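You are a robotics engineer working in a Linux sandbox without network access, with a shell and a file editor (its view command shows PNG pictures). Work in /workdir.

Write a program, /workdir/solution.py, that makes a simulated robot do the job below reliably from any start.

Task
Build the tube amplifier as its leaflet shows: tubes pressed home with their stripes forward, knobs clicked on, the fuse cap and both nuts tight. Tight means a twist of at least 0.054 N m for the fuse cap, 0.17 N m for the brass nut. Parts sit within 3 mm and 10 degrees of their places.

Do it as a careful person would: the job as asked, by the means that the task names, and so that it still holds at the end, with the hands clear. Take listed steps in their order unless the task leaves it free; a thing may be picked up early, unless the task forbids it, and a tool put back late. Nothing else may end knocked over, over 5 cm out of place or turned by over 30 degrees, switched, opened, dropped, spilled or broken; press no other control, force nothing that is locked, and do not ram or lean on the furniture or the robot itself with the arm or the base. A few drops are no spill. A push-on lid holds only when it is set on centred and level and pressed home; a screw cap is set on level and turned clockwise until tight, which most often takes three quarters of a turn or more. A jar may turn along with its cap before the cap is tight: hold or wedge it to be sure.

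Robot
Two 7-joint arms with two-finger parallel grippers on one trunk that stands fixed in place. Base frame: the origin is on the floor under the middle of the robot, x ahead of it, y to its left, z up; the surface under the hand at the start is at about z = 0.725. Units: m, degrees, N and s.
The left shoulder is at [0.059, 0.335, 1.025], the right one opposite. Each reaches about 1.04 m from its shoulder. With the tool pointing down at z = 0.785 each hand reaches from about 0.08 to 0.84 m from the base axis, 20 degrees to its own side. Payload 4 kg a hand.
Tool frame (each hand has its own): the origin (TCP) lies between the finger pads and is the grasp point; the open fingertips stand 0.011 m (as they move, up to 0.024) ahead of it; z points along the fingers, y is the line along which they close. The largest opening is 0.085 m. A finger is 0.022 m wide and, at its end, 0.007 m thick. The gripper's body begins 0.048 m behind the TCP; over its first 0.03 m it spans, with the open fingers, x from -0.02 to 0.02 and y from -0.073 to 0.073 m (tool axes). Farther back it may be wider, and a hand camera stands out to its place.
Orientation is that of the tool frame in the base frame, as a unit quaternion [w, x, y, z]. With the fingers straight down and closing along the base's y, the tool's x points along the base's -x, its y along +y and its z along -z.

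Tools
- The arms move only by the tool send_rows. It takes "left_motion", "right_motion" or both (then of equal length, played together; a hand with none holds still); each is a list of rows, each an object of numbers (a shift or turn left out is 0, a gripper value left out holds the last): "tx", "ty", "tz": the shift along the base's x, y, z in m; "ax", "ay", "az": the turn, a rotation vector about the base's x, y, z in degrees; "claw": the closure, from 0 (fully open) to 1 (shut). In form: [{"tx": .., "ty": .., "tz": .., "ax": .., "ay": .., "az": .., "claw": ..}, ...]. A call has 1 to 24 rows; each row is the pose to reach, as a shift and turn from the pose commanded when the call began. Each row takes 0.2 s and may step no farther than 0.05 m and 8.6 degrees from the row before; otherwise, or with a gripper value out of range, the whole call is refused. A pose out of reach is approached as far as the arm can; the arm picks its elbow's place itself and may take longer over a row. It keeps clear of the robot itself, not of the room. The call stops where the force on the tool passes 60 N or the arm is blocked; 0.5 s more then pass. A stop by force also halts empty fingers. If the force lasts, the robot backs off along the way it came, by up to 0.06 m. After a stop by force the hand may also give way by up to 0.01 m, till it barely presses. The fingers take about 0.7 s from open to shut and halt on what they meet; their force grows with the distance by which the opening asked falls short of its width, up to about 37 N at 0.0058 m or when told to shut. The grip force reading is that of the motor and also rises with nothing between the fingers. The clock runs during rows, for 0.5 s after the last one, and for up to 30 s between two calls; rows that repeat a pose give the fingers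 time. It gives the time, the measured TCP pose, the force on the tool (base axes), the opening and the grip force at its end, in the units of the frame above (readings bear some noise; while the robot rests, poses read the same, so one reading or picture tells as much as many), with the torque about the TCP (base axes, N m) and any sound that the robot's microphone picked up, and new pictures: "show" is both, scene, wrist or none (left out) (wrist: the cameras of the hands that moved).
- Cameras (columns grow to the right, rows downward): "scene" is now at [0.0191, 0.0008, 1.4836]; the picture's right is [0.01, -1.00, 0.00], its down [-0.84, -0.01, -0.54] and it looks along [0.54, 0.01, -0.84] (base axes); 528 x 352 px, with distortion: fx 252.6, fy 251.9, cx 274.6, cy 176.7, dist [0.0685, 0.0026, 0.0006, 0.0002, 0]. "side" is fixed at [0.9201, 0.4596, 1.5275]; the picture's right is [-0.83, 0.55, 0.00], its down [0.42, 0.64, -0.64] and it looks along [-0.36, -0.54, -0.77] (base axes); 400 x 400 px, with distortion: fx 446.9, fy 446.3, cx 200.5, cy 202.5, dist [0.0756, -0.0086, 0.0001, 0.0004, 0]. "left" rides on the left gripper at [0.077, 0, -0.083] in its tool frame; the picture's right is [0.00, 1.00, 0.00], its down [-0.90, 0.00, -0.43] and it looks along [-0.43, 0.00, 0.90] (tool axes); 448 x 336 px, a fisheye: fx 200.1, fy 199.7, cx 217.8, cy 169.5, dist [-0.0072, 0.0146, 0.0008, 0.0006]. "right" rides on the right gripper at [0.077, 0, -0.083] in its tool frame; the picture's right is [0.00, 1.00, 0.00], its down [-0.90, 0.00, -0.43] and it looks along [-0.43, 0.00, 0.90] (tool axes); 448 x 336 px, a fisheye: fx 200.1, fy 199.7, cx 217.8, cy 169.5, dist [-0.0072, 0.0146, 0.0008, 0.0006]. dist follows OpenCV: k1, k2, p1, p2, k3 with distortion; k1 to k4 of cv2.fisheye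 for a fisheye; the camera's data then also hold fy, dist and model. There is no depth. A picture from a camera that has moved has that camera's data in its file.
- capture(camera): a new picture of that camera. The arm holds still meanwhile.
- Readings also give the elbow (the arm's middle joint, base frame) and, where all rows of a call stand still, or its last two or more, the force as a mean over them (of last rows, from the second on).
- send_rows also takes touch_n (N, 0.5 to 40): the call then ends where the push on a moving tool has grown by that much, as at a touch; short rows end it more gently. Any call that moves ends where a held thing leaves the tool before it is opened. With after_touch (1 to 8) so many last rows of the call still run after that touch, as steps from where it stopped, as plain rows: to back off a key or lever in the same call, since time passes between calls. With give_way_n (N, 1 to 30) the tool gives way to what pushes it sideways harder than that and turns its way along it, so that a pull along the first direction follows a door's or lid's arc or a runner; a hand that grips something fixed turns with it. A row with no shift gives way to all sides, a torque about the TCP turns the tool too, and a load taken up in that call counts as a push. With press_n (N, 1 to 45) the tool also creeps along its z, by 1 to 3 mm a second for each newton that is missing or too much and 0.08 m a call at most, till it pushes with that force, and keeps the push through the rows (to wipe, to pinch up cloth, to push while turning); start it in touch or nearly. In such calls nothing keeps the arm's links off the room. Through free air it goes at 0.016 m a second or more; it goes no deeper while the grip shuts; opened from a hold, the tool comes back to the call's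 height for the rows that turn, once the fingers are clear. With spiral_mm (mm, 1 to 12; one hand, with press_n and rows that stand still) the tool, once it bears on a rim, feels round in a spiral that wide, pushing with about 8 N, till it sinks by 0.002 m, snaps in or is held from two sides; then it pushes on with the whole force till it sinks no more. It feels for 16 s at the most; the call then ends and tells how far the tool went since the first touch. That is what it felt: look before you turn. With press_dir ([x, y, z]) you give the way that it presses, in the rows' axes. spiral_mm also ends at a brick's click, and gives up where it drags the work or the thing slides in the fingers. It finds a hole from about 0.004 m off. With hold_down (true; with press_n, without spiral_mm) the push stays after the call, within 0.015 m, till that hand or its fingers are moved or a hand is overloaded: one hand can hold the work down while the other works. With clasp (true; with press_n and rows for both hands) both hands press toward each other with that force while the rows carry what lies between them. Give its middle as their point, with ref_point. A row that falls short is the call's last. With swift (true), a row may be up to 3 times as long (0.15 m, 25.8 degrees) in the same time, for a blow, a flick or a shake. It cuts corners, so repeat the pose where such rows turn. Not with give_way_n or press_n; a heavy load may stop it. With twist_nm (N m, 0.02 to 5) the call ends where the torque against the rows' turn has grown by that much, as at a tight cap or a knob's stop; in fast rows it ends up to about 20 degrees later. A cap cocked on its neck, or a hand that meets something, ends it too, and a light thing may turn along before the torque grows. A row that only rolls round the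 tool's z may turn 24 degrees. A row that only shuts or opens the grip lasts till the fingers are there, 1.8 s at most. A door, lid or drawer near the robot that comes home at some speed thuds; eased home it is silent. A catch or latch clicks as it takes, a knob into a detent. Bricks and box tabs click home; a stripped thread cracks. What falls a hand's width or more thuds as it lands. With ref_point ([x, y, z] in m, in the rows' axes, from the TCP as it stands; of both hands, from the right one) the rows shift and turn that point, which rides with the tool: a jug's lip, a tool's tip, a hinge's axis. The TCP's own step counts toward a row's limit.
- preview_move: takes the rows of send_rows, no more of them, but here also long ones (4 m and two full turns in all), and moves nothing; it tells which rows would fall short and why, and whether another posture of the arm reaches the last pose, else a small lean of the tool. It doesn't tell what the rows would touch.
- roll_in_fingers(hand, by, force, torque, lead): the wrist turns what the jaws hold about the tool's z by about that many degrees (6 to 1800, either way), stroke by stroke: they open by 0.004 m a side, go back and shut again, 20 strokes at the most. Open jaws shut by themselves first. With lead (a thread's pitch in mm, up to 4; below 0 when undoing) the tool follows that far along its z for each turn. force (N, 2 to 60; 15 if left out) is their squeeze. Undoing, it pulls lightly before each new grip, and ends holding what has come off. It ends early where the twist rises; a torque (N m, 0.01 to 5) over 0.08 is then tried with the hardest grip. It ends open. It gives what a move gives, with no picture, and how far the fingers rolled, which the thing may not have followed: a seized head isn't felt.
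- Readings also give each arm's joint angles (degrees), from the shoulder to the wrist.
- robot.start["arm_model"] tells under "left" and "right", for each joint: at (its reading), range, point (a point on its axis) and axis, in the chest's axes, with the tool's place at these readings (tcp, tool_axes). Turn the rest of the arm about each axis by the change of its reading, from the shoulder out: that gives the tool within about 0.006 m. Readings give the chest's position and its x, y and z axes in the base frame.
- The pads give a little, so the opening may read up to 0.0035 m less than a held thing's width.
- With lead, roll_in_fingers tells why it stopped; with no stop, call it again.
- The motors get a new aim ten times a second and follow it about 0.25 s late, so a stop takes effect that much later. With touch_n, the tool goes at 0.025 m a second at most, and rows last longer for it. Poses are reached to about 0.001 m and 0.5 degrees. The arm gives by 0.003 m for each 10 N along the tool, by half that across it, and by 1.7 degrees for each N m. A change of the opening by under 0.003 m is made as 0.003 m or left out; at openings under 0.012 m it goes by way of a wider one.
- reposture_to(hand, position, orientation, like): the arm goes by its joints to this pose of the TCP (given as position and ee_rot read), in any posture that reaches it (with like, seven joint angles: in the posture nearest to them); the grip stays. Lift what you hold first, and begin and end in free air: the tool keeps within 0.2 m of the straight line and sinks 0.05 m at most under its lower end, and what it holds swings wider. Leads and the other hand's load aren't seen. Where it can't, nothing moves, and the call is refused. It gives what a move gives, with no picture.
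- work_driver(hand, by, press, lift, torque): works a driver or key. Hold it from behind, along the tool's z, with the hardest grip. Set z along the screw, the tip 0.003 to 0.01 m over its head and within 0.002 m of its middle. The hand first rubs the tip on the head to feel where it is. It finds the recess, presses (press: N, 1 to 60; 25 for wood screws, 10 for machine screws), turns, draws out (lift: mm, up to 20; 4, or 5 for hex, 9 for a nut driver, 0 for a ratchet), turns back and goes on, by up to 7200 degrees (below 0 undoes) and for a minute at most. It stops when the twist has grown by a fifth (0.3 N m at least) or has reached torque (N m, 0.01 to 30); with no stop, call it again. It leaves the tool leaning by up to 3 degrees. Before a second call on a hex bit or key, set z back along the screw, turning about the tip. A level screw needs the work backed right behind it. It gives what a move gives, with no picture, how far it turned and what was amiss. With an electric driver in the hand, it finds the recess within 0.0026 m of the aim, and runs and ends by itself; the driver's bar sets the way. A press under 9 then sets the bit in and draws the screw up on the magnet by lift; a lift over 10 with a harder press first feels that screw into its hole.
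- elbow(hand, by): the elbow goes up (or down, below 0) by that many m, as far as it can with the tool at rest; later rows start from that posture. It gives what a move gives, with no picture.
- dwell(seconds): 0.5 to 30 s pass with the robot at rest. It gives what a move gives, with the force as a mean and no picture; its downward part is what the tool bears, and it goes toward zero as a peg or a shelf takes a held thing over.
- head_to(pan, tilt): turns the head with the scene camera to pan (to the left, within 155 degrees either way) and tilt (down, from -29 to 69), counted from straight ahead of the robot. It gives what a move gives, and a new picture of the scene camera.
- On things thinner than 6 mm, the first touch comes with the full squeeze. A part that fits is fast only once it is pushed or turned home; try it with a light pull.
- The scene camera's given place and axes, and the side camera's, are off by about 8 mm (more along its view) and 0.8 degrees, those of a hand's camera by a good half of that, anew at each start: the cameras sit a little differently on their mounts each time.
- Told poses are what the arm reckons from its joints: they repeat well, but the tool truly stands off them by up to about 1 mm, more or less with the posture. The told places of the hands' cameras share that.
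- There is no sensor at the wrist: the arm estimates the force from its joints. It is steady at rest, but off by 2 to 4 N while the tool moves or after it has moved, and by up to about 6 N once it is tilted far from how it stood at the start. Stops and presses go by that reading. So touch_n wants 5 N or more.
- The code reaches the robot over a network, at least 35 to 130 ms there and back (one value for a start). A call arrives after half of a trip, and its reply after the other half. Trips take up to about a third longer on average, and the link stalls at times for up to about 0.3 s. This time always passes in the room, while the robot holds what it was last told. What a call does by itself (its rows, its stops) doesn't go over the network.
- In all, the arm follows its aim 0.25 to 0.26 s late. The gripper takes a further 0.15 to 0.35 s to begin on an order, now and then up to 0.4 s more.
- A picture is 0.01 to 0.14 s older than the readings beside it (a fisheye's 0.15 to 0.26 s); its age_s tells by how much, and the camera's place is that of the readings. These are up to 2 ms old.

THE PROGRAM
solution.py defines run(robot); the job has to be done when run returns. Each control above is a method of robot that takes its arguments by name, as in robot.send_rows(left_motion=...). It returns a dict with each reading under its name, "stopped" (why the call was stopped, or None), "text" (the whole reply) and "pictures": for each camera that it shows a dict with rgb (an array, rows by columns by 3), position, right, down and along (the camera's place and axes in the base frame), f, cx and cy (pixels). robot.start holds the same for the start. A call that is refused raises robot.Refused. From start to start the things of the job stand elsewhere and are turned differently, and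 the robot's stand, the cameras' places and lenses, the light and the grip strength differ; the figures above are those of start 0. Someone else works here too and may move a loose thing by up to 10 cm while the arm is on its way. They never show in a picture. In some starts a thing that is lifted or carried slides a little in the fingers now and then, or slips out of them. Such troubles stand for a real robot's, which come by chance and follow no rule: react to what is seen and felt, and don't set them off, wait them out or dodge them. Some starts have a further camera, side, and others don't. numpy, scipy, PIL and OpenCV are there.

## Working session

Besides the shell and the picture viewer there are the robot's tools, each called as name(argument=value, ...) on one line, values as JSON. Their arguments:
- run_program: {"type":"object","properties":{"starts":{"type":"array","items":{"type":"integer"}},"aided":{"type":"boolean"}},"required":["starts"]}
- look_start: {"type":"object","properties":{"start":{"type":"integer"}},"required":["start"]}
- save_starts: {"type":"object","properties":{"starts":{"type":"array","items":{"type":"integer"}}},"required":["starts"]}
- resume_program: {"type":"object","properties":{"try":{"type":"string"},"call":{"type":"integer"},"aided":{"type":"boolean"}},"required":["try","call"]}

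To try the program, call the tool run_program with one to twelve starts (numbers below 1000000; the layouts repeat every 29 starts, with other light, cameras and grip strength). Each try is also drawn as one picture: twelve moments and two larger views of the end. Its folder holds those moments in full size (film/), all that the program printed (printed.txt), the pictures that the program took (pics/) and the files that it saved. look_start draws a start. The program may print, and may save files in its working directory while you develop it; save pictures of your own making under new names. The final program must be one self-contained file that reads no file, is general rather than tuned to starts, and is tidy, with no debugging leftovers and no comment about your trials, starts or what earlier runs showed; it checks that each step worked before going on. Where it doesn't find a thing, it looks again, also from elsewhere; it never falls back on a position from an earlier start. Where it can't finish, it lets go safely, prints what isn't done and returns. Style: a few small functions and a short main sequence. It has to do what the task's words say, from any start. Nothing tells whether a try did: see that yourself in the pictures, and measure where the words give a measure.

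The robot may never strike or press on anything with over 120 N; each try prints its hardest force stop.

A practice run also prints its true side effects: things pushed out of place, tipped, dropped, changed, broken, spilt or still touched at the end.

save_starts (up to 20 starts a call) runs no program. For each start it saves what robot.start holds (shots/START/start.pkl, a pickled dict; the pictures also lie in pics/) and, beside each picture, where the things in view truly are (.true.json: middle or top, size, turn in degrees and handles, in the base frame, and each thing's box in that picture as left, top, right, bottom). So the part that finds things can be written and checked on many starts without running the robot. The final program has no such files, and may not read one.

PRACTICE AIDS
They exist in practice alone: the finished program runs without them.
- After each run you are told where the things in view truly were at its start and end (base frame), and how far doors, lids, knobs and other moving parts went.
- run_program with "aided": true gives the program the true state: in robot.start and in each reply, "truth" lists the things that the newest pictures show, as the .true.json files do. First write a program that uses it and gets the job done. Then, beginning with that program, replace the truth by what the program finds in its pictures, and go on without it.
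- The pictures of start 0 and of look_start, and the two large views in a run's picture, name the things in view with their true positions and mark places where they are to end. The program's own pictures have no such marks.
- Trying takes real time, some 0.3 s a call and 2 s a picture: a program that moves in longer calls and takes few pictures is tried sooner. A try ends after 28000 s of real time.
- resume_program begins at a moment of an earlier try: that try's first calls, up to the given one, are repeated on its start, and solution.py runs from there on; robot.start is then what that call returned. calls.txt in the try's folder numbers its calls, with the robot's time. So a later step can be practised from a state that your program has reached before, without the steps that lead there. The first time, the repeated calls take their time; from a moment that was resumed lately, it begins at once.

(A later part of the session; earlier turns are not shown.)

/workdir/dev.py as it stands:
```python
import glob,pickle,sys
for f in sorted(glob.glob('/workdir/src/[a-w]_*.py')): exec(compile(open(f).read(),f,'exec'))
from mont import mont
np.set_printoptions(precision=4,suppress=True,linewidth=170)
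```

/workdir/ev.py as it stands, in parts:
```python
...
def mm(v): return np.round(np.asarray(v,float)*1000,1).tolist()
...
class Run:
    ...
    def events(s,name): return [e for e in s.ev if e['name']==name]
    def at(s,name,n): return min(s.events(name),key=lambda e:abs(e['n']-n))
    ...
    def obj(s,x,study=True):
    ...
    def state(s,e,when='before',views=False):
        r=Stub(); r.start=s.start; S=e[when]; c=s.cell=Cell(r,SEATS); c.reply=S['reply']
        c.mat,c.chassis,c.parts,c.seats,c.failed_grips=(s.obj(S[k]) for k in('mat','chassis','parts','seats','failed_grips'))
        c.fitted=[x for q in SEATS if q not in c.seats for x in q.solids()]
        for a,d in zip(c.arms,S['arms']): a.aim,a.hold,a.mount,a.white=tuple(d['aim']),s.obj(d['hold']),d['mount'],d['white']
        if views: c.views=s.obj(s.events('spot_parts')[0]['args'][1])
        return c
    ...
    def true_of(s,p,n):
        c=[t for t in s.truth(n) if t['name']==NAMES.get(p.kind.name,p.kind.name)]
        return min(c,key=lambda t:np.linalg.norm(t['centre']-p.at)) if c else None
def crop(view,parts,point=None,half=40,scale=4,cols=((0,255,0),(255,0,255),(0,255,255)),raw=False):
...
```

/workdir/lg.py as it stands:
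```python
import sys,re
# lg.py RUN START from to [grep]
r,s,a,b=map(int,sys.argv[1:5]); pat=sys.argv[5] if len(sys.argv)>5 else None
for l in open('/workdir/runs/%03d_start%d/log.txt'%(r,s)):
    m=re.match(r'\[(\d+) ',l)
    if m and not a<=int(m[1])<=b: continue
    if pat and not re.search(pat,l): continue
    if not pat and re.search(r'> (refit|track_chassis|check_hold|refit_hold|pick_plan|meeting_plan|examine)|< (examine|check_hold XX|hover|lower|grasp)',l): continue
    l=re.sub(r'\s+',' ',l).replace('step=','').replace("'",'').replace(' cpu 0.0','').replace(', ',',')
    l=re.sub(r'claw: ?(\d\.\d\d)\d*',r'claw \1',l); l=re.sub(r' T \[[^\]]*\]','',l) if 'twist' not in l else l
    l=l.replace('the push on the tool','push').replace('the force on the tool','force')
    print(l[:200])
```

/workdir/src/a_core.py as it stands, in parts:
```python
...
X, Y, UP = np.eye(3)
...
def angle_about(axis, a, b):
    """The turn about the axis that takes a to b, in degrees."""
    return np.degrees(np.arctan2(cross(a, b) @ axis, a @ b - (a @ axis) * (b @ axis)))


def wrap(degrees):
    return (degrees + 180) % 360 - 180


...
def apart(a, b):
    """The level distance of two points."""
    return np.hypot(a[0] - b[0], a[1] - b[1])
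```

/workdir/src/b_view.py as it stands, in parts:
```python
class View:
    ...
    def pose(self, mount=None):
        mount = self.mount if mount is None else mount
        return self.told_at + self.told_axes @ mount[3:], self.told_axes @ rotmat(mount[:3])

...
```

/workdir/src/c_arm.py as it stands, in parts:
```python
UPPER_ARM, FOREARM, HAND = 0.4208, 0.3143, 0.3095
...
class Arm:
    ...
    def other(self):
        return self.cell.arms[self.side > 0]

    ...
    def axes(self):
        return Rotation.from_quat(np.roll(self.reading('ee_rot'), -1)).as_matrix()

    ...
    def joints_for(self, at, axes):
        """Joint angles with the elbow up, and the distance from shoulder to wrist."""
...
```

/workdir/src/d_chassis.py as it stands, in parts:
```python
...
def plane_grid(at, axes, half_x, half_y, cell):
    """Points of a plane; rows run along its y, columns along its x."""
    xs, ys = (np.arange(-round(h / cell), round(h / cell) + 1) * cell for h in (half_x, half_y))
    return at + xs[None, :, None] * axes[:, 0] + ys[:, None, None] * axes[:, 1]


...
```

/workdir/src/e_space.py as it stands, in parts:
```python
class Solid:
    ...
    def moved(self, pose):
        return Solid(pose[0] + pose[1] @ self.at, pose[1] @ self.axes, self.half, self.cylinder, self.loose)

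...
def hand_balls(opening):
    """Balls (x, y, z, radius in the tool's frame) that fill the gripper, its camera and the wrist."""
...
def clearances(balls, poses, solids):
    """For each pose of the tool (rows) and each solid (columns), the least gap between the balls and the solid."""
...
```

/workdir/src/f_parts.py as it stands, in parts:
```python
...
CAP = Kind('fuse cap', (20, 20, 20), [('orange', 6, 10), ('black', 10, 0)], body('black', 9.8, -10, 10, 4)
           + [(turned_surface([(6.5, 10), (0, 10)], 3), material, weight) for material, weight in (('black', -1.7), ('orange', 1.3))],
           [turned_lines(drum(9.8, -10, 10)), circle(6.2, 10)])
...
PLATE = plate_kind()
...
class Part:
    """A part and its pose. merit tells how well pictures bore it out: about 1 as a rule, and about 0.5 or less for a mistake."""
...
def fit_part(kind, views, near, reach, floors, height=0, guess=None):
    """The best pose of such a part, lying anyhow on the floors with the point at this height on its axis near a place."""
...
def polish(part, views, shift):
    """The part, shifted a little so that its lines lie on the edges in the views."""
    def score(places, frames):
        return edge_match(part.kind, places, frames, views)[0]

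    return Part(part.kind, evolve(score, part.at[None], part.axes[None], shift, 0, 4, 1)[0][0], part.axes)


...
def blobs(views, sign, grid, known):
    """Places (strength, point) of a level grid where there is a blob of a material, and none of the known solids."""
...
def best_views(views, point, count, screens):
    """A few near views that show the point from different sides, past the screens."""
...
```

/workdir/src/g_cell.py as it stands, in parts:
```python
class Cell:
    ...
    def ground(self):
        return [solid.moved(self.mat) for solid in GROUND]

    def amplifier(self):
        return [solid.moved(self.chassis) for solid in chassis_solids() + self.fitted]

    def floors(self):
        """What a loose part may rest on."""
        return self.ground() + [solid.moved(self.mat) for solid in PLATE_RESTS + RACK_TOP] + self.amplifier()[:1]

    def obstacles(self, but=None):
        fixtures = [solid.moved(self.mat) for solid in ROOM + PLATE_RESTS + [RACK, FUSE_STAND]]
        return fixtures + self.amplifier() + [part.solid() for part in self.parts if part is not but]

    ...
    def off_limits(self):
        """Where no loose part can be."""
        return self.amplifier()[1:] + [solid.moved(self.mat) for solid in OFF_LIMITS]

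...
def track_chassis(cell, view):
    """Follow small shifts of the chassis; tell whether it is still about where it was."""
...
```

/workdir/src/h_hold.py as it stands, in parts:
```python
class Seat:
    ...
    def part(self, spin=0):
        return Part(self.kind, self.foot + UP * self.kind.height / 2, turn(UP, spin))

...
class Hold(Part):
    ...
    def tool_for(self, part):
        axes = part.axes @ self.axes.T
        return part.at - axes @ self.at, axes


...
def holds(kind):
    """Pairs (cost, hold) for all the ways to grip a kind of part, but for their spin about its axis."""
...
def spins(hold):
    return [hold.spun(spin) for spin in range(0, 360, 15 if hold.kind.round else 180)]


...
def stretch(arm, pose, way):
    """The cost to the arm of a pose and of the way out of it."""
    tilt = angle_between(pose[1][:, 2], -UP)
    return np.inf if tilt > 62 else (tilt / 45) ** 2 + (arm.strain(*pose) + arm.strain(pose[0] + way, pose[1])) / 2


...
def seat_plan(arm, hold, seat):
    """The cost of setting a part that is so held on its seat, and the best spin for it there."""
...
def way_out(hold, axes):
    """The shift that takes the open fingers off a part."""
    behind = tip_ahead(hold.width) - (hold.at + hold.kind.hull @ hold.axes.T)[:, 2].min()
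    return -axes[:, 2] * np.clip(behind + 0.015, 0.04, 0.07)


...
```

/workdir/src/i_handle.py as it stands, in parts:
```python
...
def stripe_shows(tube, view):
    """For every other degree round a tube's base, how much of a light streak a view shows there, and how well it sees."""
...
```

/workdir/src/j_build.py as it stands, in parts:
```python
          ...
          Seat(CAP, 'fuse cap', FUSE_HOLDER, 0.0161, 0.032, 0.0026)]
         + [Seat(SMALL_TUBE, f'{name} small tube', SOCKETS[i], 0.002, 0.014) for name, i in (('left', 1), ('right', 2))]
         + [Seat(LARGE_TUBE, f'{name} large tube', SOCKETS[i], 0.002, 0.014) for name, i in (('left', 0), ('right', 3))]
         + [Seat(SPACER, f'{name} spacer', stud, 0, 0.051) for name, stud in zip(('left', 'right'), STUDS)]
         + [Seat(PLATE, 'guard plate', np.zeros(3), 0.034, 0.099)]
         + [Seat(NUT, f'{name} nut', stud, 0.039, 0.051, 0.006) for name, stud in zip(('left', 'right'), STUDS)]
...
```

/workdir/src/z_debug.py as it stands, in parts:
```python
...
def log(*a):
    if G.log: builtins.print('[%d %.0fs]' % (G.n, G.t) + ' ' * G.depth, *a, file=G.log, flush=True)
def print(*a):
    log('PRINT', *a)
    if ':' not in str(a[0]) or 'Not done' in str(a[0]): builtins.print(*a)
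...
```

```bash
cd /workdir && F='s/row ([0-9]+) \(.*/STOP\1/; s/ cpu [0-9.]+//; s/guard plate/plate/g; s/small tube/ST/g; s/large tube/LT/g; s/\{touch_n: 6\}/tn/'; python lg.py 24 36 840 857 | grep -E "track| \. " | sed -E "$F" | cut -c1-200;  grep -E "^\[846" runs/024_start36/log.txt | grep track_chassis | cut -c1-250 | tail -1; cat > t6.py <<'EOF'
from ev import *
r=Run(24,36)
for e in r.events('call'):
    if 518<=e['n']<=524: o=e['out']; print(e['n'],e['kind'],o['right_position'],o['right_joint angles'],o['right_elbow'],o['left_position'],(o['stopped'] or '')[:150], o['text'][:0])
print([e['out']['text'][:500] for e in r.events('call') if e['n']==519])
r=Run(24,45); e=r.events('take_stock')[0]; c=r.state(e,'after',True)
for p in c.parts: print(p.kind.name,mm(p.at),round(p.merit,2),end='; ')
pt=np.array([.742,-.164,.745]); V=best_views(c.views,pt,4,[])
print([ (v.id,round(np.linalg.norm(v.pose()[0]-pt),2)) for v in V], fit_part(CAP,V[:3],pt,.01,c.floors()).merit)
grids=[plane_grid(np.r_[c.mat[0][:2],h],np.eye(3),.33,.45,.003) for h in (0.739,0.749,0.759,0.769)]
for sign in CAP.signs:
    B=sorted([b for g in grids for b in blobs(c.views,sign,g,c.off_limits()+c.amplifier()[:1])],key=lambda b:-b[0])
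    print(sign,[(round(float(s),2),mm(p)) for s,p in B if apart(p,pt)<.02],len(B),[round(float(s),2) for s,p in B[:40:4]])
Image.fromarray(np.hstack([crop(v,[Part(CAP,pt,np.eye(3))],half=32,scale=4,raw=True) for v in V])).save('v/a.png')
EOF
python t6.py
```

```text
[840 2218s] . r tn [753.7,-175.7,766.7] F [0.2,1.1,-1.2] w 0.0355 
[846 2231s] < track_chassis True (chassis err [0.6,-0.9,0.3] yaw -157.6/-158.0 tilt 2.7/3,[<hold spacer top lean -10 at [0.7,0.0,25.3]> err [-0.1,-0.3,9.5] tilt 3/5 yaw -157/158.0]) 
[848 2237s] . r tn (foot,[116.6,-0.4,9.9]) F [-0.6,0.3,-0.1] w 0.0147 STOP14
[849 2254s] . r {press_n: 9,spiral_mm: 3} (foot,[117.7,0.2,9.4]) F [-0.9,-0.6,-1.3] w 0.0147 STOP4
[850 2255s] . r tn (foot,[117.6,0.2,9.3]) F [-1.6,-1.3,-0.9] w 0.0147 STOP2
[851 2263s] . r {press_n: 9,spiral_mm: 4} (foot,[117.8,-0.8,9.1]) F [0.2,-0.4,-0.8] w 0.0147 STOP4
[852 2264s] . r tn (foot,[118.1,-0.6,9.1]) F [-0.4,-0.6,-1.3] w 0.0147 STOP2
[853 2282s] . r {press_n: 9,spiral_mm: 5} (foot,[117.9,0.4,8.7]) F [-7.5,2.0,5.8] w 0.0147 
[855 2284s] . r tn (foot,[118.1,0.7,8.8]) F [-0.8,-1.5,-1.2] w 0.0147 STOP2
[856 2292s] . r {press_n: 9,spiral_mm: 6} (foot,[118.1,0.1,8.8]) F [-0.7,-0.9,-1.2] w 0.0147 STOP4
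[846 2231s]    < track_chassis True cpu 0.2 ('chassis err [0.6, -0.9, 0.3] yaw -157.6/-158.0 tilt 2.7/3', ['<hold spacer top lean -10 at [0.7, 0.0, 25.3]> err [-0.1, -0.3, 9.5] tilt 3/5 yaw -157/158.0'])
518 send_rows [0.3831, -0.2207, 1.0017] [51.6, 18.1, 22.3, 99.5, 13.0, 78.0, 2.4] [0.1471, -0.2291, 1.4241] [0.3371, 0.0032, 0.8496]  
519 send_rows [0.3832, -0.2209, 1.0004] [51.6, 18.2, 22.3, 99.7, 12.9, 77.8, 2.3] [0.1471, -0.2291, 1.4241] [0.3371, 0.0031, 0.8497]  
520 dwell [0.3833, -0.2209, 1.0005] [51.6, 18.2, 22.3, 99.6, 12.9, 77.8, 2.3] [0.1471, -0.2291, 1.4241] [0.3371, 0.0031, 0.8497]  
521 send_rows [0.3833, -0.2209, 1.0005] [51.6, 18.2, 22.3, 99.6, 12.9, 77.8, 2.3] [0.1471, -0.2291, 1.4241] [0.3371, 0.0031, 0.8497]  
522 dwell [0.3833, -0.2209, 1.0005] [51.6, 18.2, 22.3, 99.6, 12.9, 77.8, 2.3] [0.1471, -0.2291, 1.4241] [0.3371, 0.0031, 0.8497]  
523 send_rows [0.3833, -0.2209, 1.0005] [51.6, 18.2, 22.3, 99.6, 12.9, 77.8, 2.3] [0.1471, -0.2291, 1.4241] [0.3371, 0.0031, 0.8497]  
524 dwell [0.3833, -0.2209, 1.0005] [51.6, 18.2, 22.3, 99.6, 12.9, 77.8, 2.3] [0.1471, -0.2291, 1.4241] [0.3371, 0.0031, 0.8497]  
['t: 1307.0\nleft_position: [0.3371, 0.0031, 0.8497]\nleft_ee_rot: [-0.131, 0.866, 0.482, -0.021]\nleft_contact_force: [1.4, -1.3, -0.8]\nleft_torque: [0.32, 0.38, 0.14]\nleft_width: 0.0375\nleft_grip_force: 27.9\nleft_joint angles: [58.6, 39.9, 14.1, 90.5, -8.3, 66.1, -100.3]\nleft_elbow: [0.206, 0.1019, 1.3471]\nright_position: [0.3832, -0.2209, 1.0004]\nright_ee_rot: [0.19, 0.93, 0.303, -0.083]\nright_contact_force: [-0.3, 0.4, -0.2]\nright_torque: [-0.27, -0.19, 0.2]\nright_width: 0.0555\nright_grip_force: ']
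small tube [566.8, 258.6, 750.2] 1.03; large tube [650.6, 307.5, 743.9] 0.96; small tube [497.7, 262.1, 745.2] 0.96; spacer [681.7, -221.1, 751.5] 1.24; large tube [736.8, 332.2, 744.1] 0.89; spacer [695.7, -170.0, 752.2] 1.23; guard plate [756.0, 6.5, 749.5] 0.8; nut [724.1, -223.7, 740.4] 1.1; cover [477.7, 189.9, 743.0] 0.74; nut [636.1, -199.8, 740.9] 1.06; knob [548.9, -282.0, 732.3] 1.03; knob [582.9, -173.7, 743.6] 1.01; large tube [838.5, -433.3, 743.5] 0.65; knob [540.5, -194.5, 743.6] 0.99; fuse [766.0, -233.5, 751.0] 0.8; spacer [824.8, -152.0, 732.5] 0.6; knob [837.6, -409.9, 734.4] 0.49; spacer [562.6, -444.6, 731.1] 0.48; spacer [566.0, -410.6, 736.5] 0.47; fuse cap [836.6, -407.8, 736.9] 0.46; spacer [563.3, -391.8, 742.6] 0.46; [((64, 'right'), np.float64(0.25)), ((68, 'right'), np.float64(0.28)), ((41, 'right'), np.float64(0.32)), ((61, 'right'), np.float64(0.32))] 0.8935316250199982
('orange', 6, 10) [(0.68, [742.0, -161.5, 759.0]), (0.61, [745.0, -164.5, 749.0]), (0.35, [742.0, -161.5, 769.0]), (0.29, [745.0, -164.5, 739.0])] 148 [1.01, 0.83, 0.73, 0.68, 0.64, 0.6, 0.57, 0.55, 0.53, 0.51]
('black', 10, 0) [(0.57, [742.0, -161.5, 739.0]), (0.48, [736.0, -158.5, 749.0]), (0.26, [730.0, -155.5, 759.0])] 152 [1.29, 1.19, 1.04, 0.99, 0.97, 0.88, 0.75, 0.73, 0.71, 0.64]
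```

View /workdir/v/a.png

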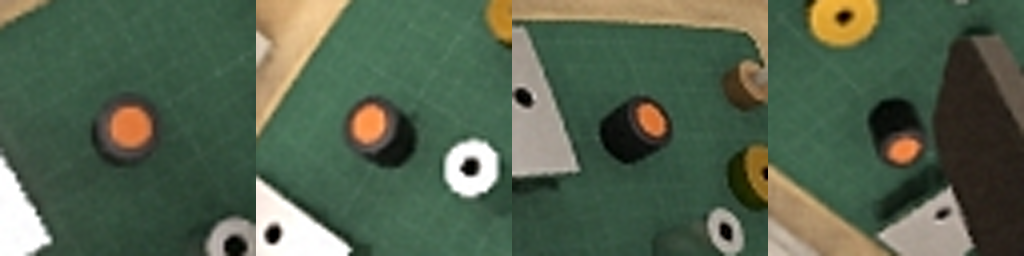

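```bash
cd /workdir && cat > t6.py <<'EOF'
from ev import *
import glob
rows=[]
for d in sorted(glob.glob('runs/02[34]_start*')):
    r=Run(d)
    for e in r.events('meeting_plan'):
        if 'result' not in e: continue
        c=r.state(e); arm=r.obj(e['args'][0]); th,tube=r.obj(e['result'])
        own=arm.hold.tool_for(tube); at,ax=th.tool_for(tube); p=(at-.08*ax[:,2],ax)
        w1,w2=own[0]-HAND*own[1][:,2],p[0]-HAND*p[1][:,2]
        rows.append((round(float(min(w1[0],w2[0])),2),round(float(np.linalg.norm(w1-w2)),2),int(arm.joints_for(*own)[0][0]),int(arm.other.joints_for(*p)[0][0]),round(float(w1[1]*arm.side),2),round(float(w2[1]*arm.other.side),2),d[5:8]+'/'+d[14:],e['n']))
for x in sorted(rows)[:9]: print(x)
print(len(rows),np.percentile([x[:6] for x in rows],[0,10,50,90,100],axis=0).round(2))
r=Run(24,45)
for e in [e for e in r.events('pick_plan') if e['args'][1][1]=='guard plate'][:2]:
  c=r.state(e); _,part,views,seat=r.obj(e['args'][:2])+[None,r.obj(e['args'][3])]
  print(mm(part.at),part.tilt,part.axes[:,2].round(3))
  solids=c.ground()+c.obstacles(but=part)
  for arm in c.arms:
    for cost,hold in holds(PLATE):
      for sp in spins(hold):
        pose=sp.tool_for(part); st=stretch(arm,pose,UP*.03)
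        if st<np.inf and cost==0 and round(hold.lean)%10==0:
            way=way_out(hold,pose[1])
            g=clearances(hand_balls(hold.width+.009),[(pose[0]+s*way,pose[1]) for s in (0,.15,.4,.7,1)],solids).min(0)
            print(arm.name,round(hold.lean),mm(pose[0]-part.at)[1],'st %.2f'%st,[(mm(solids[i].at),round(float(x)*1000,1)) for i,x in enumerate(g) if x<.002], 'seat %.1f'%seat_plan(arm,hold,seat)[0])
EOF
python t6.py
```

```text
Traceback (most recent call last):
  File "/workdir/t6.py", line 5, in <module>
    r=Run(d)
  File "/workdir/ev.py", line 18, in __init__
    s.files=dict(zip([int(l.split()[0]) for l in open(s.dir+'/calls.txt') if l.split()[-1] in('capture','head_to')],sorted(glob.glob(s.dir+'/pics/*.json'),key=lambda f:int(f.split('/')[-1].split('_')[0]))[len(glob.glob(s.dir+'/pics/000*.json')):]))
                                                 ~~~~^^^^^^^^^^^^^^^^^^^^
FileNotFoundError: [Errno 2] No such file or directory: 'runs/024_start47/calls.txt'
```

```bash
cd /workdir && mv runs/024_start47 runs/x024_47 && python t6.py
```

```text
(-0.0, 0.46, 50, 97, -0.06, -0.14, '024/36', 515)
(-0.0, 0.46, 50, 97, -0.06, -0.14, '024/36', 525)
(-0.0, 0.46, 50, 97, -0.06, -0.14, '024/36', 539)
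(0.03, 0.63, 96, 19, 0.04, 0.14, '024/49', 358)
(0.03, 0.64, 93, 13, -0.04, 0.2, '024/45', 614)
(0.03, 0.64, 93, 13, -0.03, 0.19, '023/18', 337)
(0.04, 0.54, 12, 93, 0.22, -0.04, '024/32', 455)
(0.04, 0.54, 12, 93, 0.22, -0.04, '024/38', 384)
(0.04, 0.54, 12, 93, 0.22, -0.04, '024/38', 440)
77 [[ 0.    0.45  5.    0.   -0.1  -0.14]
 [ 0.04  0.48  8.    0.   -0.04  0.09]
 [ 0.44  0.54 15.    9.    0.22  0.26]
 [ 0.48  0.61 83.4  23.    0.28  0.34]
 [ 0.55  0.64 96.   97.    0.3   0.34]]
[753.9, 2.3, 748.7] 3.4107409452006965 [ 0.059 -0.004  0.998]
left -30 34.3 st 1.39 [] seat inf
left 30 34.3 st 1.39 [] seat inf
right -30 -34.4 st 1.42 [] seat inf
right 30 -34.4 st 1.42 [] seat inf
[753.8, 2.0, 749.3] 2.9923470341316047 [ 0.051 -0.011  0.999]
left -30 34.2 st 1.29 [] seat inf
left 30 34.2 st 1.29 [] seat inf
right -30 -34.5 st 1.37 [] seat inf
right 30 -34.5 st 1.37 [] seat inf
```

```bash
cd /workdir && cat > stripestat.py <<'EOF'
import re,glob,sys
for f in sorted(glob.glob('runs/%s_start*/log.txt'%sys.argv[1])):
    out=[]; last=None
    for l in open(f):
        m=re.search(r'< track_chassis.*<hold (\w+) tube.*tilt (\d+)/(\d+) yaw (-?\d+)/(-?\d+)',l)
        if m: out.append('%s%s:%+d'%(l.split()[0][1:],m[1][0],(int(m[4])-int(m[5])+180)%360-180))
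        if '> find_keyway' in l: out.append('KEY')
    print(f[14:-8],' '.join(out))
EOF
python stripestat.py 024; python stripestat.py 023
```

```text
29 302s:+2 380s:+0 438l:+5 491l:+1
31 333s:+1 400s:-2 465l:+2 525l:-7
32 304s:+2 373s:+1 429l:+3 488l:-1
34 323s:+3 403s:+2 456l:+0 510l:+0
36 394s:-1 487s:+0 623l:+2 690l:+2
38 287s:+1 357s:+7 414l:-2 470l:-4
40 
41 
45 520s:-1 589s:+0 671l:-1 848l:+2
49 332s:+1 465s:+0 530l:-1 650l:+0
55 351s:+2 405s:+0 458l:+0 513l:+0
0 
13 
18 
25 
3 
5 
```

```bash
cd /workdir && cat > t7.py <<'EOF'
from ev import *
rows=[]
for s,n in ((31,520),(38,352),(29,433),(38,465)):
    r=Run(24,s); e=r.at('read_stripe',n); e2=r.at('refit_hold',e['n']); c=r.state(e,'after'); arm=r.obj(e['args'][0]); V=r.obj(e2['args'][1]); hold=arm.hold
    t=r.true_of(hold.moved((arm.at,arm.axes)),e['n']); print(s,mm(hold.moved((arm.at,arm.axes)).at-t['centre']),t['tilt'],round(hold.moved((arm.at,arm.axes)).tilt),end=' | ')
    ims=[]
    for v in V:
        p=polish(hold,[v],0.0008); st,si=stripe_shows(p,v); k=(st*(si>0.05)).argmax(); face=angle_about(UP,X,(v.pose()[0]-p.at)@p.axes)
        print('%d:%d(%.2f)'%(wrap(face+90),wrap(2*k+90),st[k]),end=' ')
        ims.append(crop(v,[p],p.at-p.axes[:,2]*(p.kind.height/2-.025),half=36,scale=3))
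    print(); rows.append(np.hstack(ims))
Image.fromarray(np.vstack(rows)).save('v/a.png')
EOF
python t7.py
```

```text
31 [-0.3, -0.7, -0.9] 54 55 | 132:94(0.01) 83:48(0.01) 32:-4(0.51) -16:2(0.45) -67:90(-0.00) -117:-158(0.00) -167:148(0.00) 
38 [0.2, 0.6, 0.7] 35 33 | -40:2(0.52) 9:-2(0.49) 59:112(-0.06) 109:162(-0.02) 159:90(-0.04) -150:90(0.01) -100:90(-0.12) 
29 [0.0, 0.3, 0.5] 38 37 | -152:-164(0.00) -104:-114(0.00) -58:-2(0.07) -10:-2(0.50) 37:-6(0.37) 90:68(0.00) 145:140(0.00) 
38 [-1.3, -0.3, -1.4] 55 56 | 102:124(0.01) 151:174(0.01) -158:-126(0.00) -107:-96(0.01) -57:-42(0.00) -7:2(0.46) 42:-4(0.35) 
```

View /workdir/v/a.png

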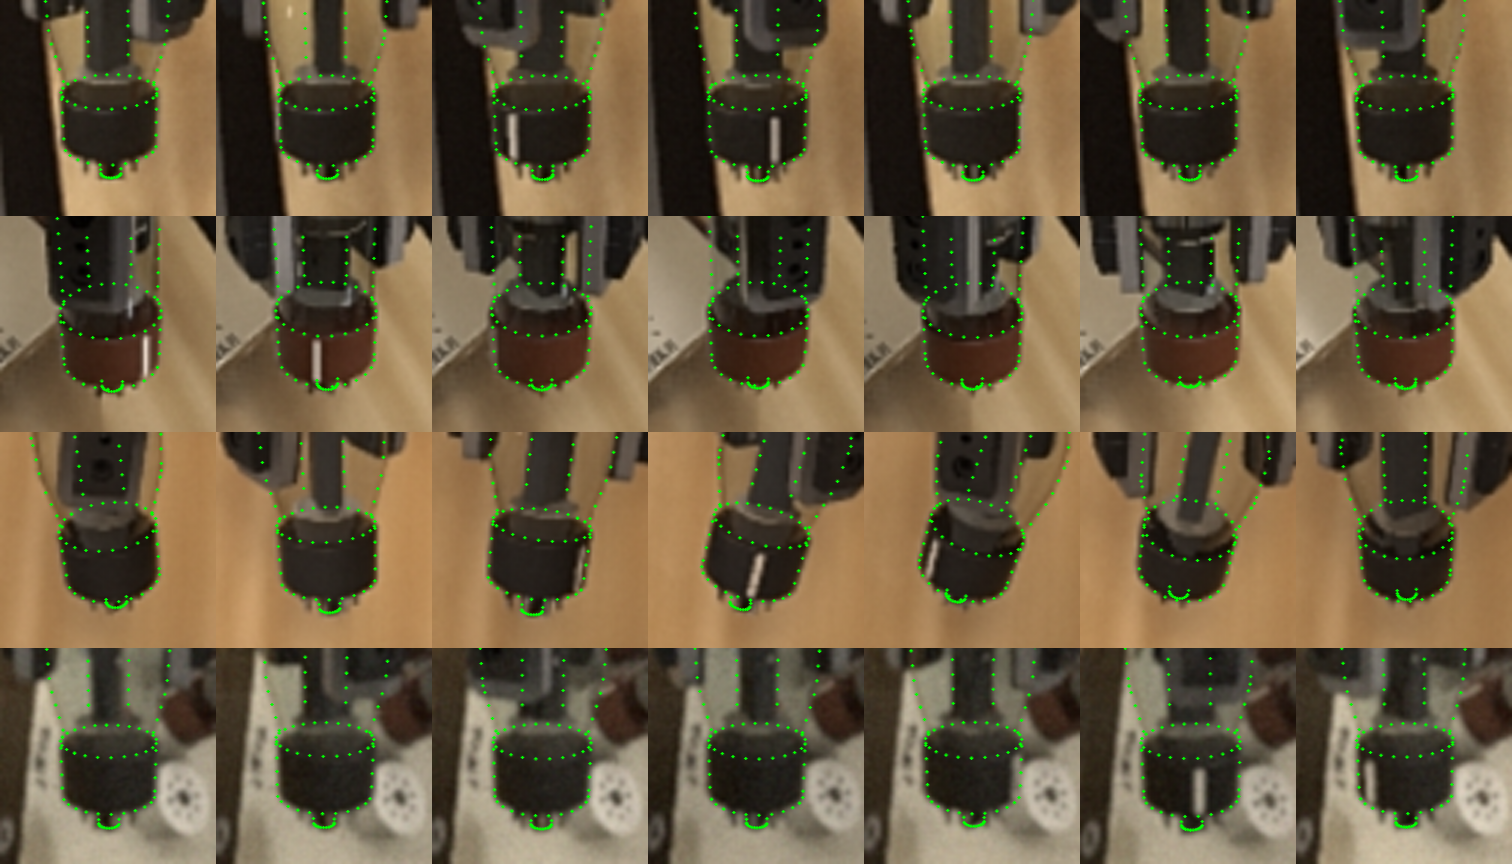

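```bash
cd /workdir && wc -l src/*.py && cat build.sh && cat src/a_core.py src/b_view.py src/c_arm.py
```

```text
    69 src/a_core.py
    48 src/b_view.py
   192 src/c_arm.py
   130 src/d_chassis.py
   188 src/e_space.py
   380 src/f_parts.py
   284 src/g_cell.py
   213 src/h_hold.py
   198 src/i_handle.py
   230 src/j_build.py
    13 src/x_all.py
    53 src/x_collect.py
    41 src/x_e2.py
    29 src/x_explore.py
    99 src/x_mech.py
    16 src/x_settle.py
    74 src/y_helpers.py
   111 src/z_debug.py
  2368 total
#!/bin/bash
# build.sh [debug]
cd /workdir
if [ "$1" = final ]; then cat src/[a-w]_*.py > solution.py; else cat src/[a-w]_*.py src/z_debug.py $2 > solution.py; fi
python -c "import solution" && echo built $(wc -l < solution.py)
from copy import copy
from functools import cache
from itertools import product

import cv2
import numpy as np
from scipy import ndimage
from scipy.spatial.transform import Rotation

X, Y, UP = np.eye(3)


def unit(v):
    v = np.asarray(v, float)
    return v / (np.linalg.norm(v, axis=-1, keepdims=True) + 1e-12)


def cross(a, b):
    return np.array([a[1] * b[2] - a[2] * b[1], a[2] * b[0] - a[0] * b[2], a[0] * b[1] - a[1] * b[0]])


def rotmat(w):
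    return cv2.Rodrigues(np.asarray(w, float))[0]


def rotvec(R):
    return Rotation.from_matrix(R).as_rotvec()


def turn(axis, degrees):
    return rotmat(unit(axis) * np.radians(degrees))


def angle_between(a, b):
    return np.degrees(np.arccos(np.clip(unit(a) @ unit(b), -1, 1)))


def angle_about(axis, a, b):
    """The turn about the axis that takes a to b, in degrees."""
    return np.degrees(np.arctan2(cross(a, b) @ axis, a @ b - (a @ axis) * (b @ axis)))


def wrap(degrees):
    return (degrees + 180) % 360 - 180


def heading(degrees):
    return np.array([np.cos(np.radians(degrees)), np.sin(np.radians(degrees)), 0.0])


def frame(z, x):
    """Axes (as columns) with the given z and an x as near to the given one as can be."""
    z = unit(z)
    x = unit(x - z * (x @ z))
    return np.c_[x, cross(z, x), z]


def down(azimuth, tilt=0.0):
    """Tool axes with the fingers down and the camera towards the azimuth; a tilt raises the camera."""
    return frame(-UP, heading(azimuth)) @ turn(Y, tilt)


def inverse(at, axes):
    return -axes.T @ at, axes.T


def apart(a, b):
    """The level distance of two points."""
    return np.hypot(a[0] - b[0], a[1] - b[1])


class View:
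    """A picture and its camera. mount (turn, shift in the camera's axes) corrects the told pose."""

    def __init__(self, picture, mount):
        self.rgb = picture['rgb'].astype(np.float32)
        self.told_at = np.array(picture['position'], float)
        self.told_axes = frame(picture['along'], np.array(picture['right'], float))
        self.focal = np.array([picture['f'], picture['fy']])
        self.centre = np.array([picture['cx'], picture['cy']])
        self.dist = np.array(picture['dist'], float)
        self.fisheye = picture['model'] == 'fisheye'
        self.mount = mount

    def pose(self, mount=None):
        mount = self.mount if mount is None else mount
        return self.told_at + self.told_axes @ mount[3:], self.told_axes @ rotmat(mount[:3])

    def moved(self, pose):
        view = copy(self)
        view.told_at, view.told_axes = pose[0] + pose[1] @ self.told_at, pose[1] @ self.told_axes
        return view

    def project(self, points, mount=None):
        at, axes, k, focal, centre = (v.astype(points.dtype) for v in (*self.pose(mount), self.dist, self.focal, self.centre))
        c = (points - at) @ axes
        if self.fisheye:
            radius = np.hypot(c[..., 0], c[..., 1]) + 1e-9
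            angle = np.arctan2(radius, c[..., 2])
            s = angle * angle
            scale = angle * (1 + s * (k[0] + s * (k[1] + s * (k[2] + s * k[3])))) / radius
        else:
            depth = np.maximum(c[..., 2], 1e-3)
            s = (c[..., 0] ** 2 + c[..., 1] ** 2) / depth ** 2
            scale = (1 + s * (k[0] + s * k[1])) / depth
        return c[..., :2] * scale[..., None] * focal + centre

    def sample(self, points, image=None):
        """The picture's colours at a grid of points."""
        uv = self.project(points).astype(np.float32)
        return cv2.remap(self.rgb if image is None else image, uv[..., 0], uv[..., 1], cv2.INTER_LINEAR)

    def shows(self, points):
        """Whether points lie well inside the picture."""
        uv = self.project(points)
        inside = (uv > 4).all(-1) & (uv < np.array(self.rgb.shape[1::-1]) - 5).all(-1)
        return inside & ((np.linalg.norm(uv - self.centre, axis=-1) < 205) | (not self.fisheye))


UPPER_ARM, FOREARM, HAND = 0.4208, 0.3143, 0.3095
CAMERA_AT, CAMERA_ALONG = np.array([0.0778, 0, -0.0825]), unit([-0.431, 0, 0.902])
MAX_OPENING = 0.085


class Trouble(Exception):
    """A step did not work."""


def tip_ahead(opening):
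    """How far the fingertips stand ahead of the TCP."""
    return np.sqrt(0.0572 ** 2 - (opening / 2 - 0.0052) ** 2) - 0.0327


def rows_between(start, goal, step, turn_step):
    turned = np.degrees(np.linalg.norm(rotvec(goal[1] @ start[1].T)))
    return max(np.linalg.norm(goal[0] - start[0]) / step, turned / turn_step)


def straight(start, goal, step=0.045, turn_step=8.2):
    """Poses along a straight line."""
    shift, twist = goal[0] - start[0], rotvec(goal[1] @ start[1].T)
    count = int(rows_between(start, goal, step, turn_step)) + 1
    return [(start[0] + share * shift, rotmat(share * twist) @ start[1]) for share in np.arange(1, count + 1) / count]


class Arm:
    """One arm with its gripper and camera. aim is the pose last commanded, hold the part in its fingers."""

    def __init__(self, cell, name):
        self.cell, self.robot, self.name = cell, cell.robot, name
        self.side = 1 if name == 'left' else -1
        self.shoulder = np.array([0.059, 0.335 * self.side, 1.025])
        self.model = self.robot.start['arm_model'][name]
        self.mount, self.white, self.hold = np.zeros(6), None, None
        self.aim = self.at, self.axes

    @property
    def other(self):
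        return self.cell.arms[self.side > 0]

    def reading(self, key):
        return np.array(self.cell.reply[f'{self.name}_{key}'], float)

    @property
    def at(self):
        return self.reading('position')

    @property
    def axes(self):
        return Rotation.from_quat(np.roll(self.reading('ee_rot'), -1)).as_matrix()

    @property
    def opening(self):
        return float(self.reading('width'))

    def forward(self, joints):
        """The tool's pose at these joint angles, and each joint's point and axis."""
        R, shift, pivots, axes = np.eye(3), np.array(self.robot.start['chest position']), [], []
        for point, axis, angle in zip(self.model['point'], self.model['axis'], joints - self.model['at']):
            pivots.append(R @ point + shift)
            axes.append(R @ axis)
            R = R @ rotmat(np.multiply(axis, np.radians(angle)))
            shift = pivots[-1] - R @ point
        x, _, z = np.array(self.model['tool_axes'])
        return R @ self.model['tcp'] + shift, R @ frame(z, x), np.array(pivots), np.array(axes)

    def elbow_drift(self, joints):
        """How far the elbow stands to the side of its highest place."""
        pivots = self.forward(joints)[2]
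        return abs((pivots[3] - self.shoulder) @ unit(cross(UP, pivots[5] - self.shoulder)))

    def rows_before_drift(self, poses, most):
        """Through how many of the poses the joints, moving as little as they can, keep the elbow's drift under this."""
        joints = self.reading('joint angles')
        for count, (at, axes) in enumerate(poses):
            for _ in range(3):
                tool_at, tool_axes, pivots, hinges = self.forward(joints)
                error = np.r_[at - tool_at, 0.3 * cv2.Rodrigues(axes @ tool_axes.T)[0].ravel()]
                J = np.r_[np.cross(hinges, tool_at - pivots).T, 0.3 * hinges.T]
                joints = joints + np.degrees(J.T @ np.linalg.solve(J @ J.T + 2e-4 * np.eye(6), error))
            if self.elbow_drift(joints) > most or pivots[3, 1] < self.cell.wall + 0.11:
                return count
        return len(poses)

    def tangled(self):
        """Whether the shoulder or the wrist has flipped over, or the wrist is at the end of its roll."""
        joints = self.reading('joint angles')
        return joints[5] < 5 or np.any(np.abs(joints[::2]) > [130, 110, 170, 173])

    def joints_for(self, at, axes):
        """Joint angles with the elbow up, and the distance from shoulder to wrist."""
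        reach = at - HAND * axes[:, 2] - self.shoulder
        span = np.linalg.norm(reach)
        across = unit([-reach[1], reach[0], 0])
        fold = np.arccos(np.clip((span ** 2 - UPPER_ARM ** 2 - FOREARM ** 2) / (2 * UPPER_ARM * FOREARM), -1, 1))
        lean = np.arccos(reach[2] / span) - np.arctan2(FOREARM * np.sin(fold), UPPER_ARM + FOREARM * np.cos(fold))
        forearm = rotmat(across * (lean + fold))[:, 2]
        hinge = unit(cross(forearm, axes[:, 2]))
        return np.array([-self.side * np.degrees(np.arctan2(reach[1], reach[0])), np.degrees(lean), 0, np.degrees(fold),
                         self.side * angle_about(forearm, across, hinge), angle_between(forearm, axes[:, 2]),
                         self.side * angle_about(axes[:, 2], hinge, -axes[:, 1])]), span

    def pose_for(self, joints):
        """The inverse of joints_for."""
        upper = turn(UP, -self.side * joints[0]) @ turn(Y, joints[1])
        fore = upper @ turn(Y, joints[3])
        axes = fore @ turn(UP, self.side * joints[4]) @ turn(Y, joints[5]) @ turn(UP, self.side * joints[6] + 180)
        return self.shoulder + UPPER_ARM * upper[:, 2] + FOREARM * fore[:, 2] + HAND * axes[:, 2], axes

    def strain(self, at, axes):
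        """0 for an easy pose, growing towards the arm's limits, and infinite beyond them."""
        joints, span = self.joints_for(at, axes)
        wrist = at - HAND * axes[:, 2]
        used = np.array([(span - 0.67) / 0.058, (18 - joints[1]) / 13, (joints[3] - 120) / 20, (abs(joints[4]) - 100) / 40,
                         (joints[5] - 100) / 13, (40 - joints[5]) / 20, (abs(joints[6]) - 120) / 40,
                         (self.cell.wall + 0.14 - wrist[1]) / 0.05, (0.30 - apart(wrist, parking(self.other)[0])) / 0.12])
        return np.inf if used.max() > 1 else float(np.sum(np.maximum(used, 0) ** 2))

    def send(self, poses, **options):
        """Play poses (at, axes) as rows; tell why the call stopped, if it did."""
        claw = {'claw': options.pop('claw')} if 'claw' in options else {}
        at, axes = self.aim
        rows = [dict(zip(('tx', 'ty', 'tz', 'ax', 'ay', 'az'),
                         map(float, np.r_[p - at, np.degrees(rotvec(R @ axes.T))])), **claw) for p, R in poses]
        reply = self.cell.reply = self.robot.send_rows(**{self.name + '_motion': rows}, **options)
        self.cell.snaps += 'snap' in (reply.get('heard') or '')
        self.aim = (self.at, self.axes) if reply['stopped'] or 'press_n' in options else poses[-1]
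        if self.hold and self.opening < 0.6 * self.hold.width:
            raise Trouble(f'the {self.hold.kind.name} slipped out of the fingers')
        return reply['stopped']

    def swing(self, start, goal, step=0.045):
        """Poses along which the joints turn evenly, so that they stay within their ranges."""
        first, last = self.joints_for(*start)[0], self.joints_for(*goal)[0]
        first[6] += 360 * round((self.reading('joint angles')[6] - first[6]) / 360)
        coarse = [self.pose_for(joints) for joints in np.linspace(first, last, 9)]
        count = int(8 * max(rows_between(*leg, step, 7.8) for leg in zip(coarse, coarse[1:]))) + 1
        return [self.pose_for(joints) for joints in np.linspace(first, last, count + 1)[1:-1]] + [goal]

    def play(self, poses, **options):
        for first in range(0, len(poses), 21):
            if stopped := self.send(poses[first:first + 21], **options):
                return stopped

    def line(self, at, axes=None, step=0.045, **options):
        return self.play(straight(self.aim, (at, self.aim[1] if axes is None else axes), step), **options)

    def glide(self, poses):
        """Go through free air, and raise the elbow whenever it is about to drift aside."""
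        while poses:
            count = self.rows_before_drift(poses[:21], 0.11)
            if count < len(poses[:21]) and self.elbow_drift(self.reading('joint angles')) > 0.07:
                self.cell.reply = self.robot.elbow(hand=self.name, by=0.3)
                count = self.rows_before_drift(poses[:21], max(0.11, self.elbow_drift(self.reading('joint angles')) + 0.03))
            if stopped := self.send(poses[:max(count, 3)]):
                return stopped
            poses = poses[max(count, 3):]

    def set_opening(self, opening):
        self.send([self.aim], claw=float(np.clip(1 - opening / MAX_OPENING, 0, 1)))
        return self.opening

    def ease(self):
        """Take back the push that a press has left."""
        for _ in range(3):
            push = self.reading('contact_force')[2]
            if push > 4:
                self.line(self.aim[0] + UP * 0.0007 * push)
                self.aim = self.at, self.aim[1]

    def touch(self, at, step=0.003):
        """Go on to a place till the tool is stopped twice at the same point; tell whether it was."""
        for _ in range(5):
            before = self.at
            if not self.line(at, step=step, touch_n=6):
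                return False
            if np.linalg.norm(self.at - before) < 0.0008:
                break
        return True

    def rest(self):
        """Let the arm settle, and take its pose for the aim where they differ."""
        self.cell.reply = self.robot.dwell(seconds=0.5)
        if rows_between((self.at, self.axes), self.aim, 0.0014, 0.8) > 1:
            self.aim = self.at, self.axes

    def capture(self):
        self.rest()
        return View(self.robot.capture(camera=self.name)['pictures'][self.name], self.mount)
```

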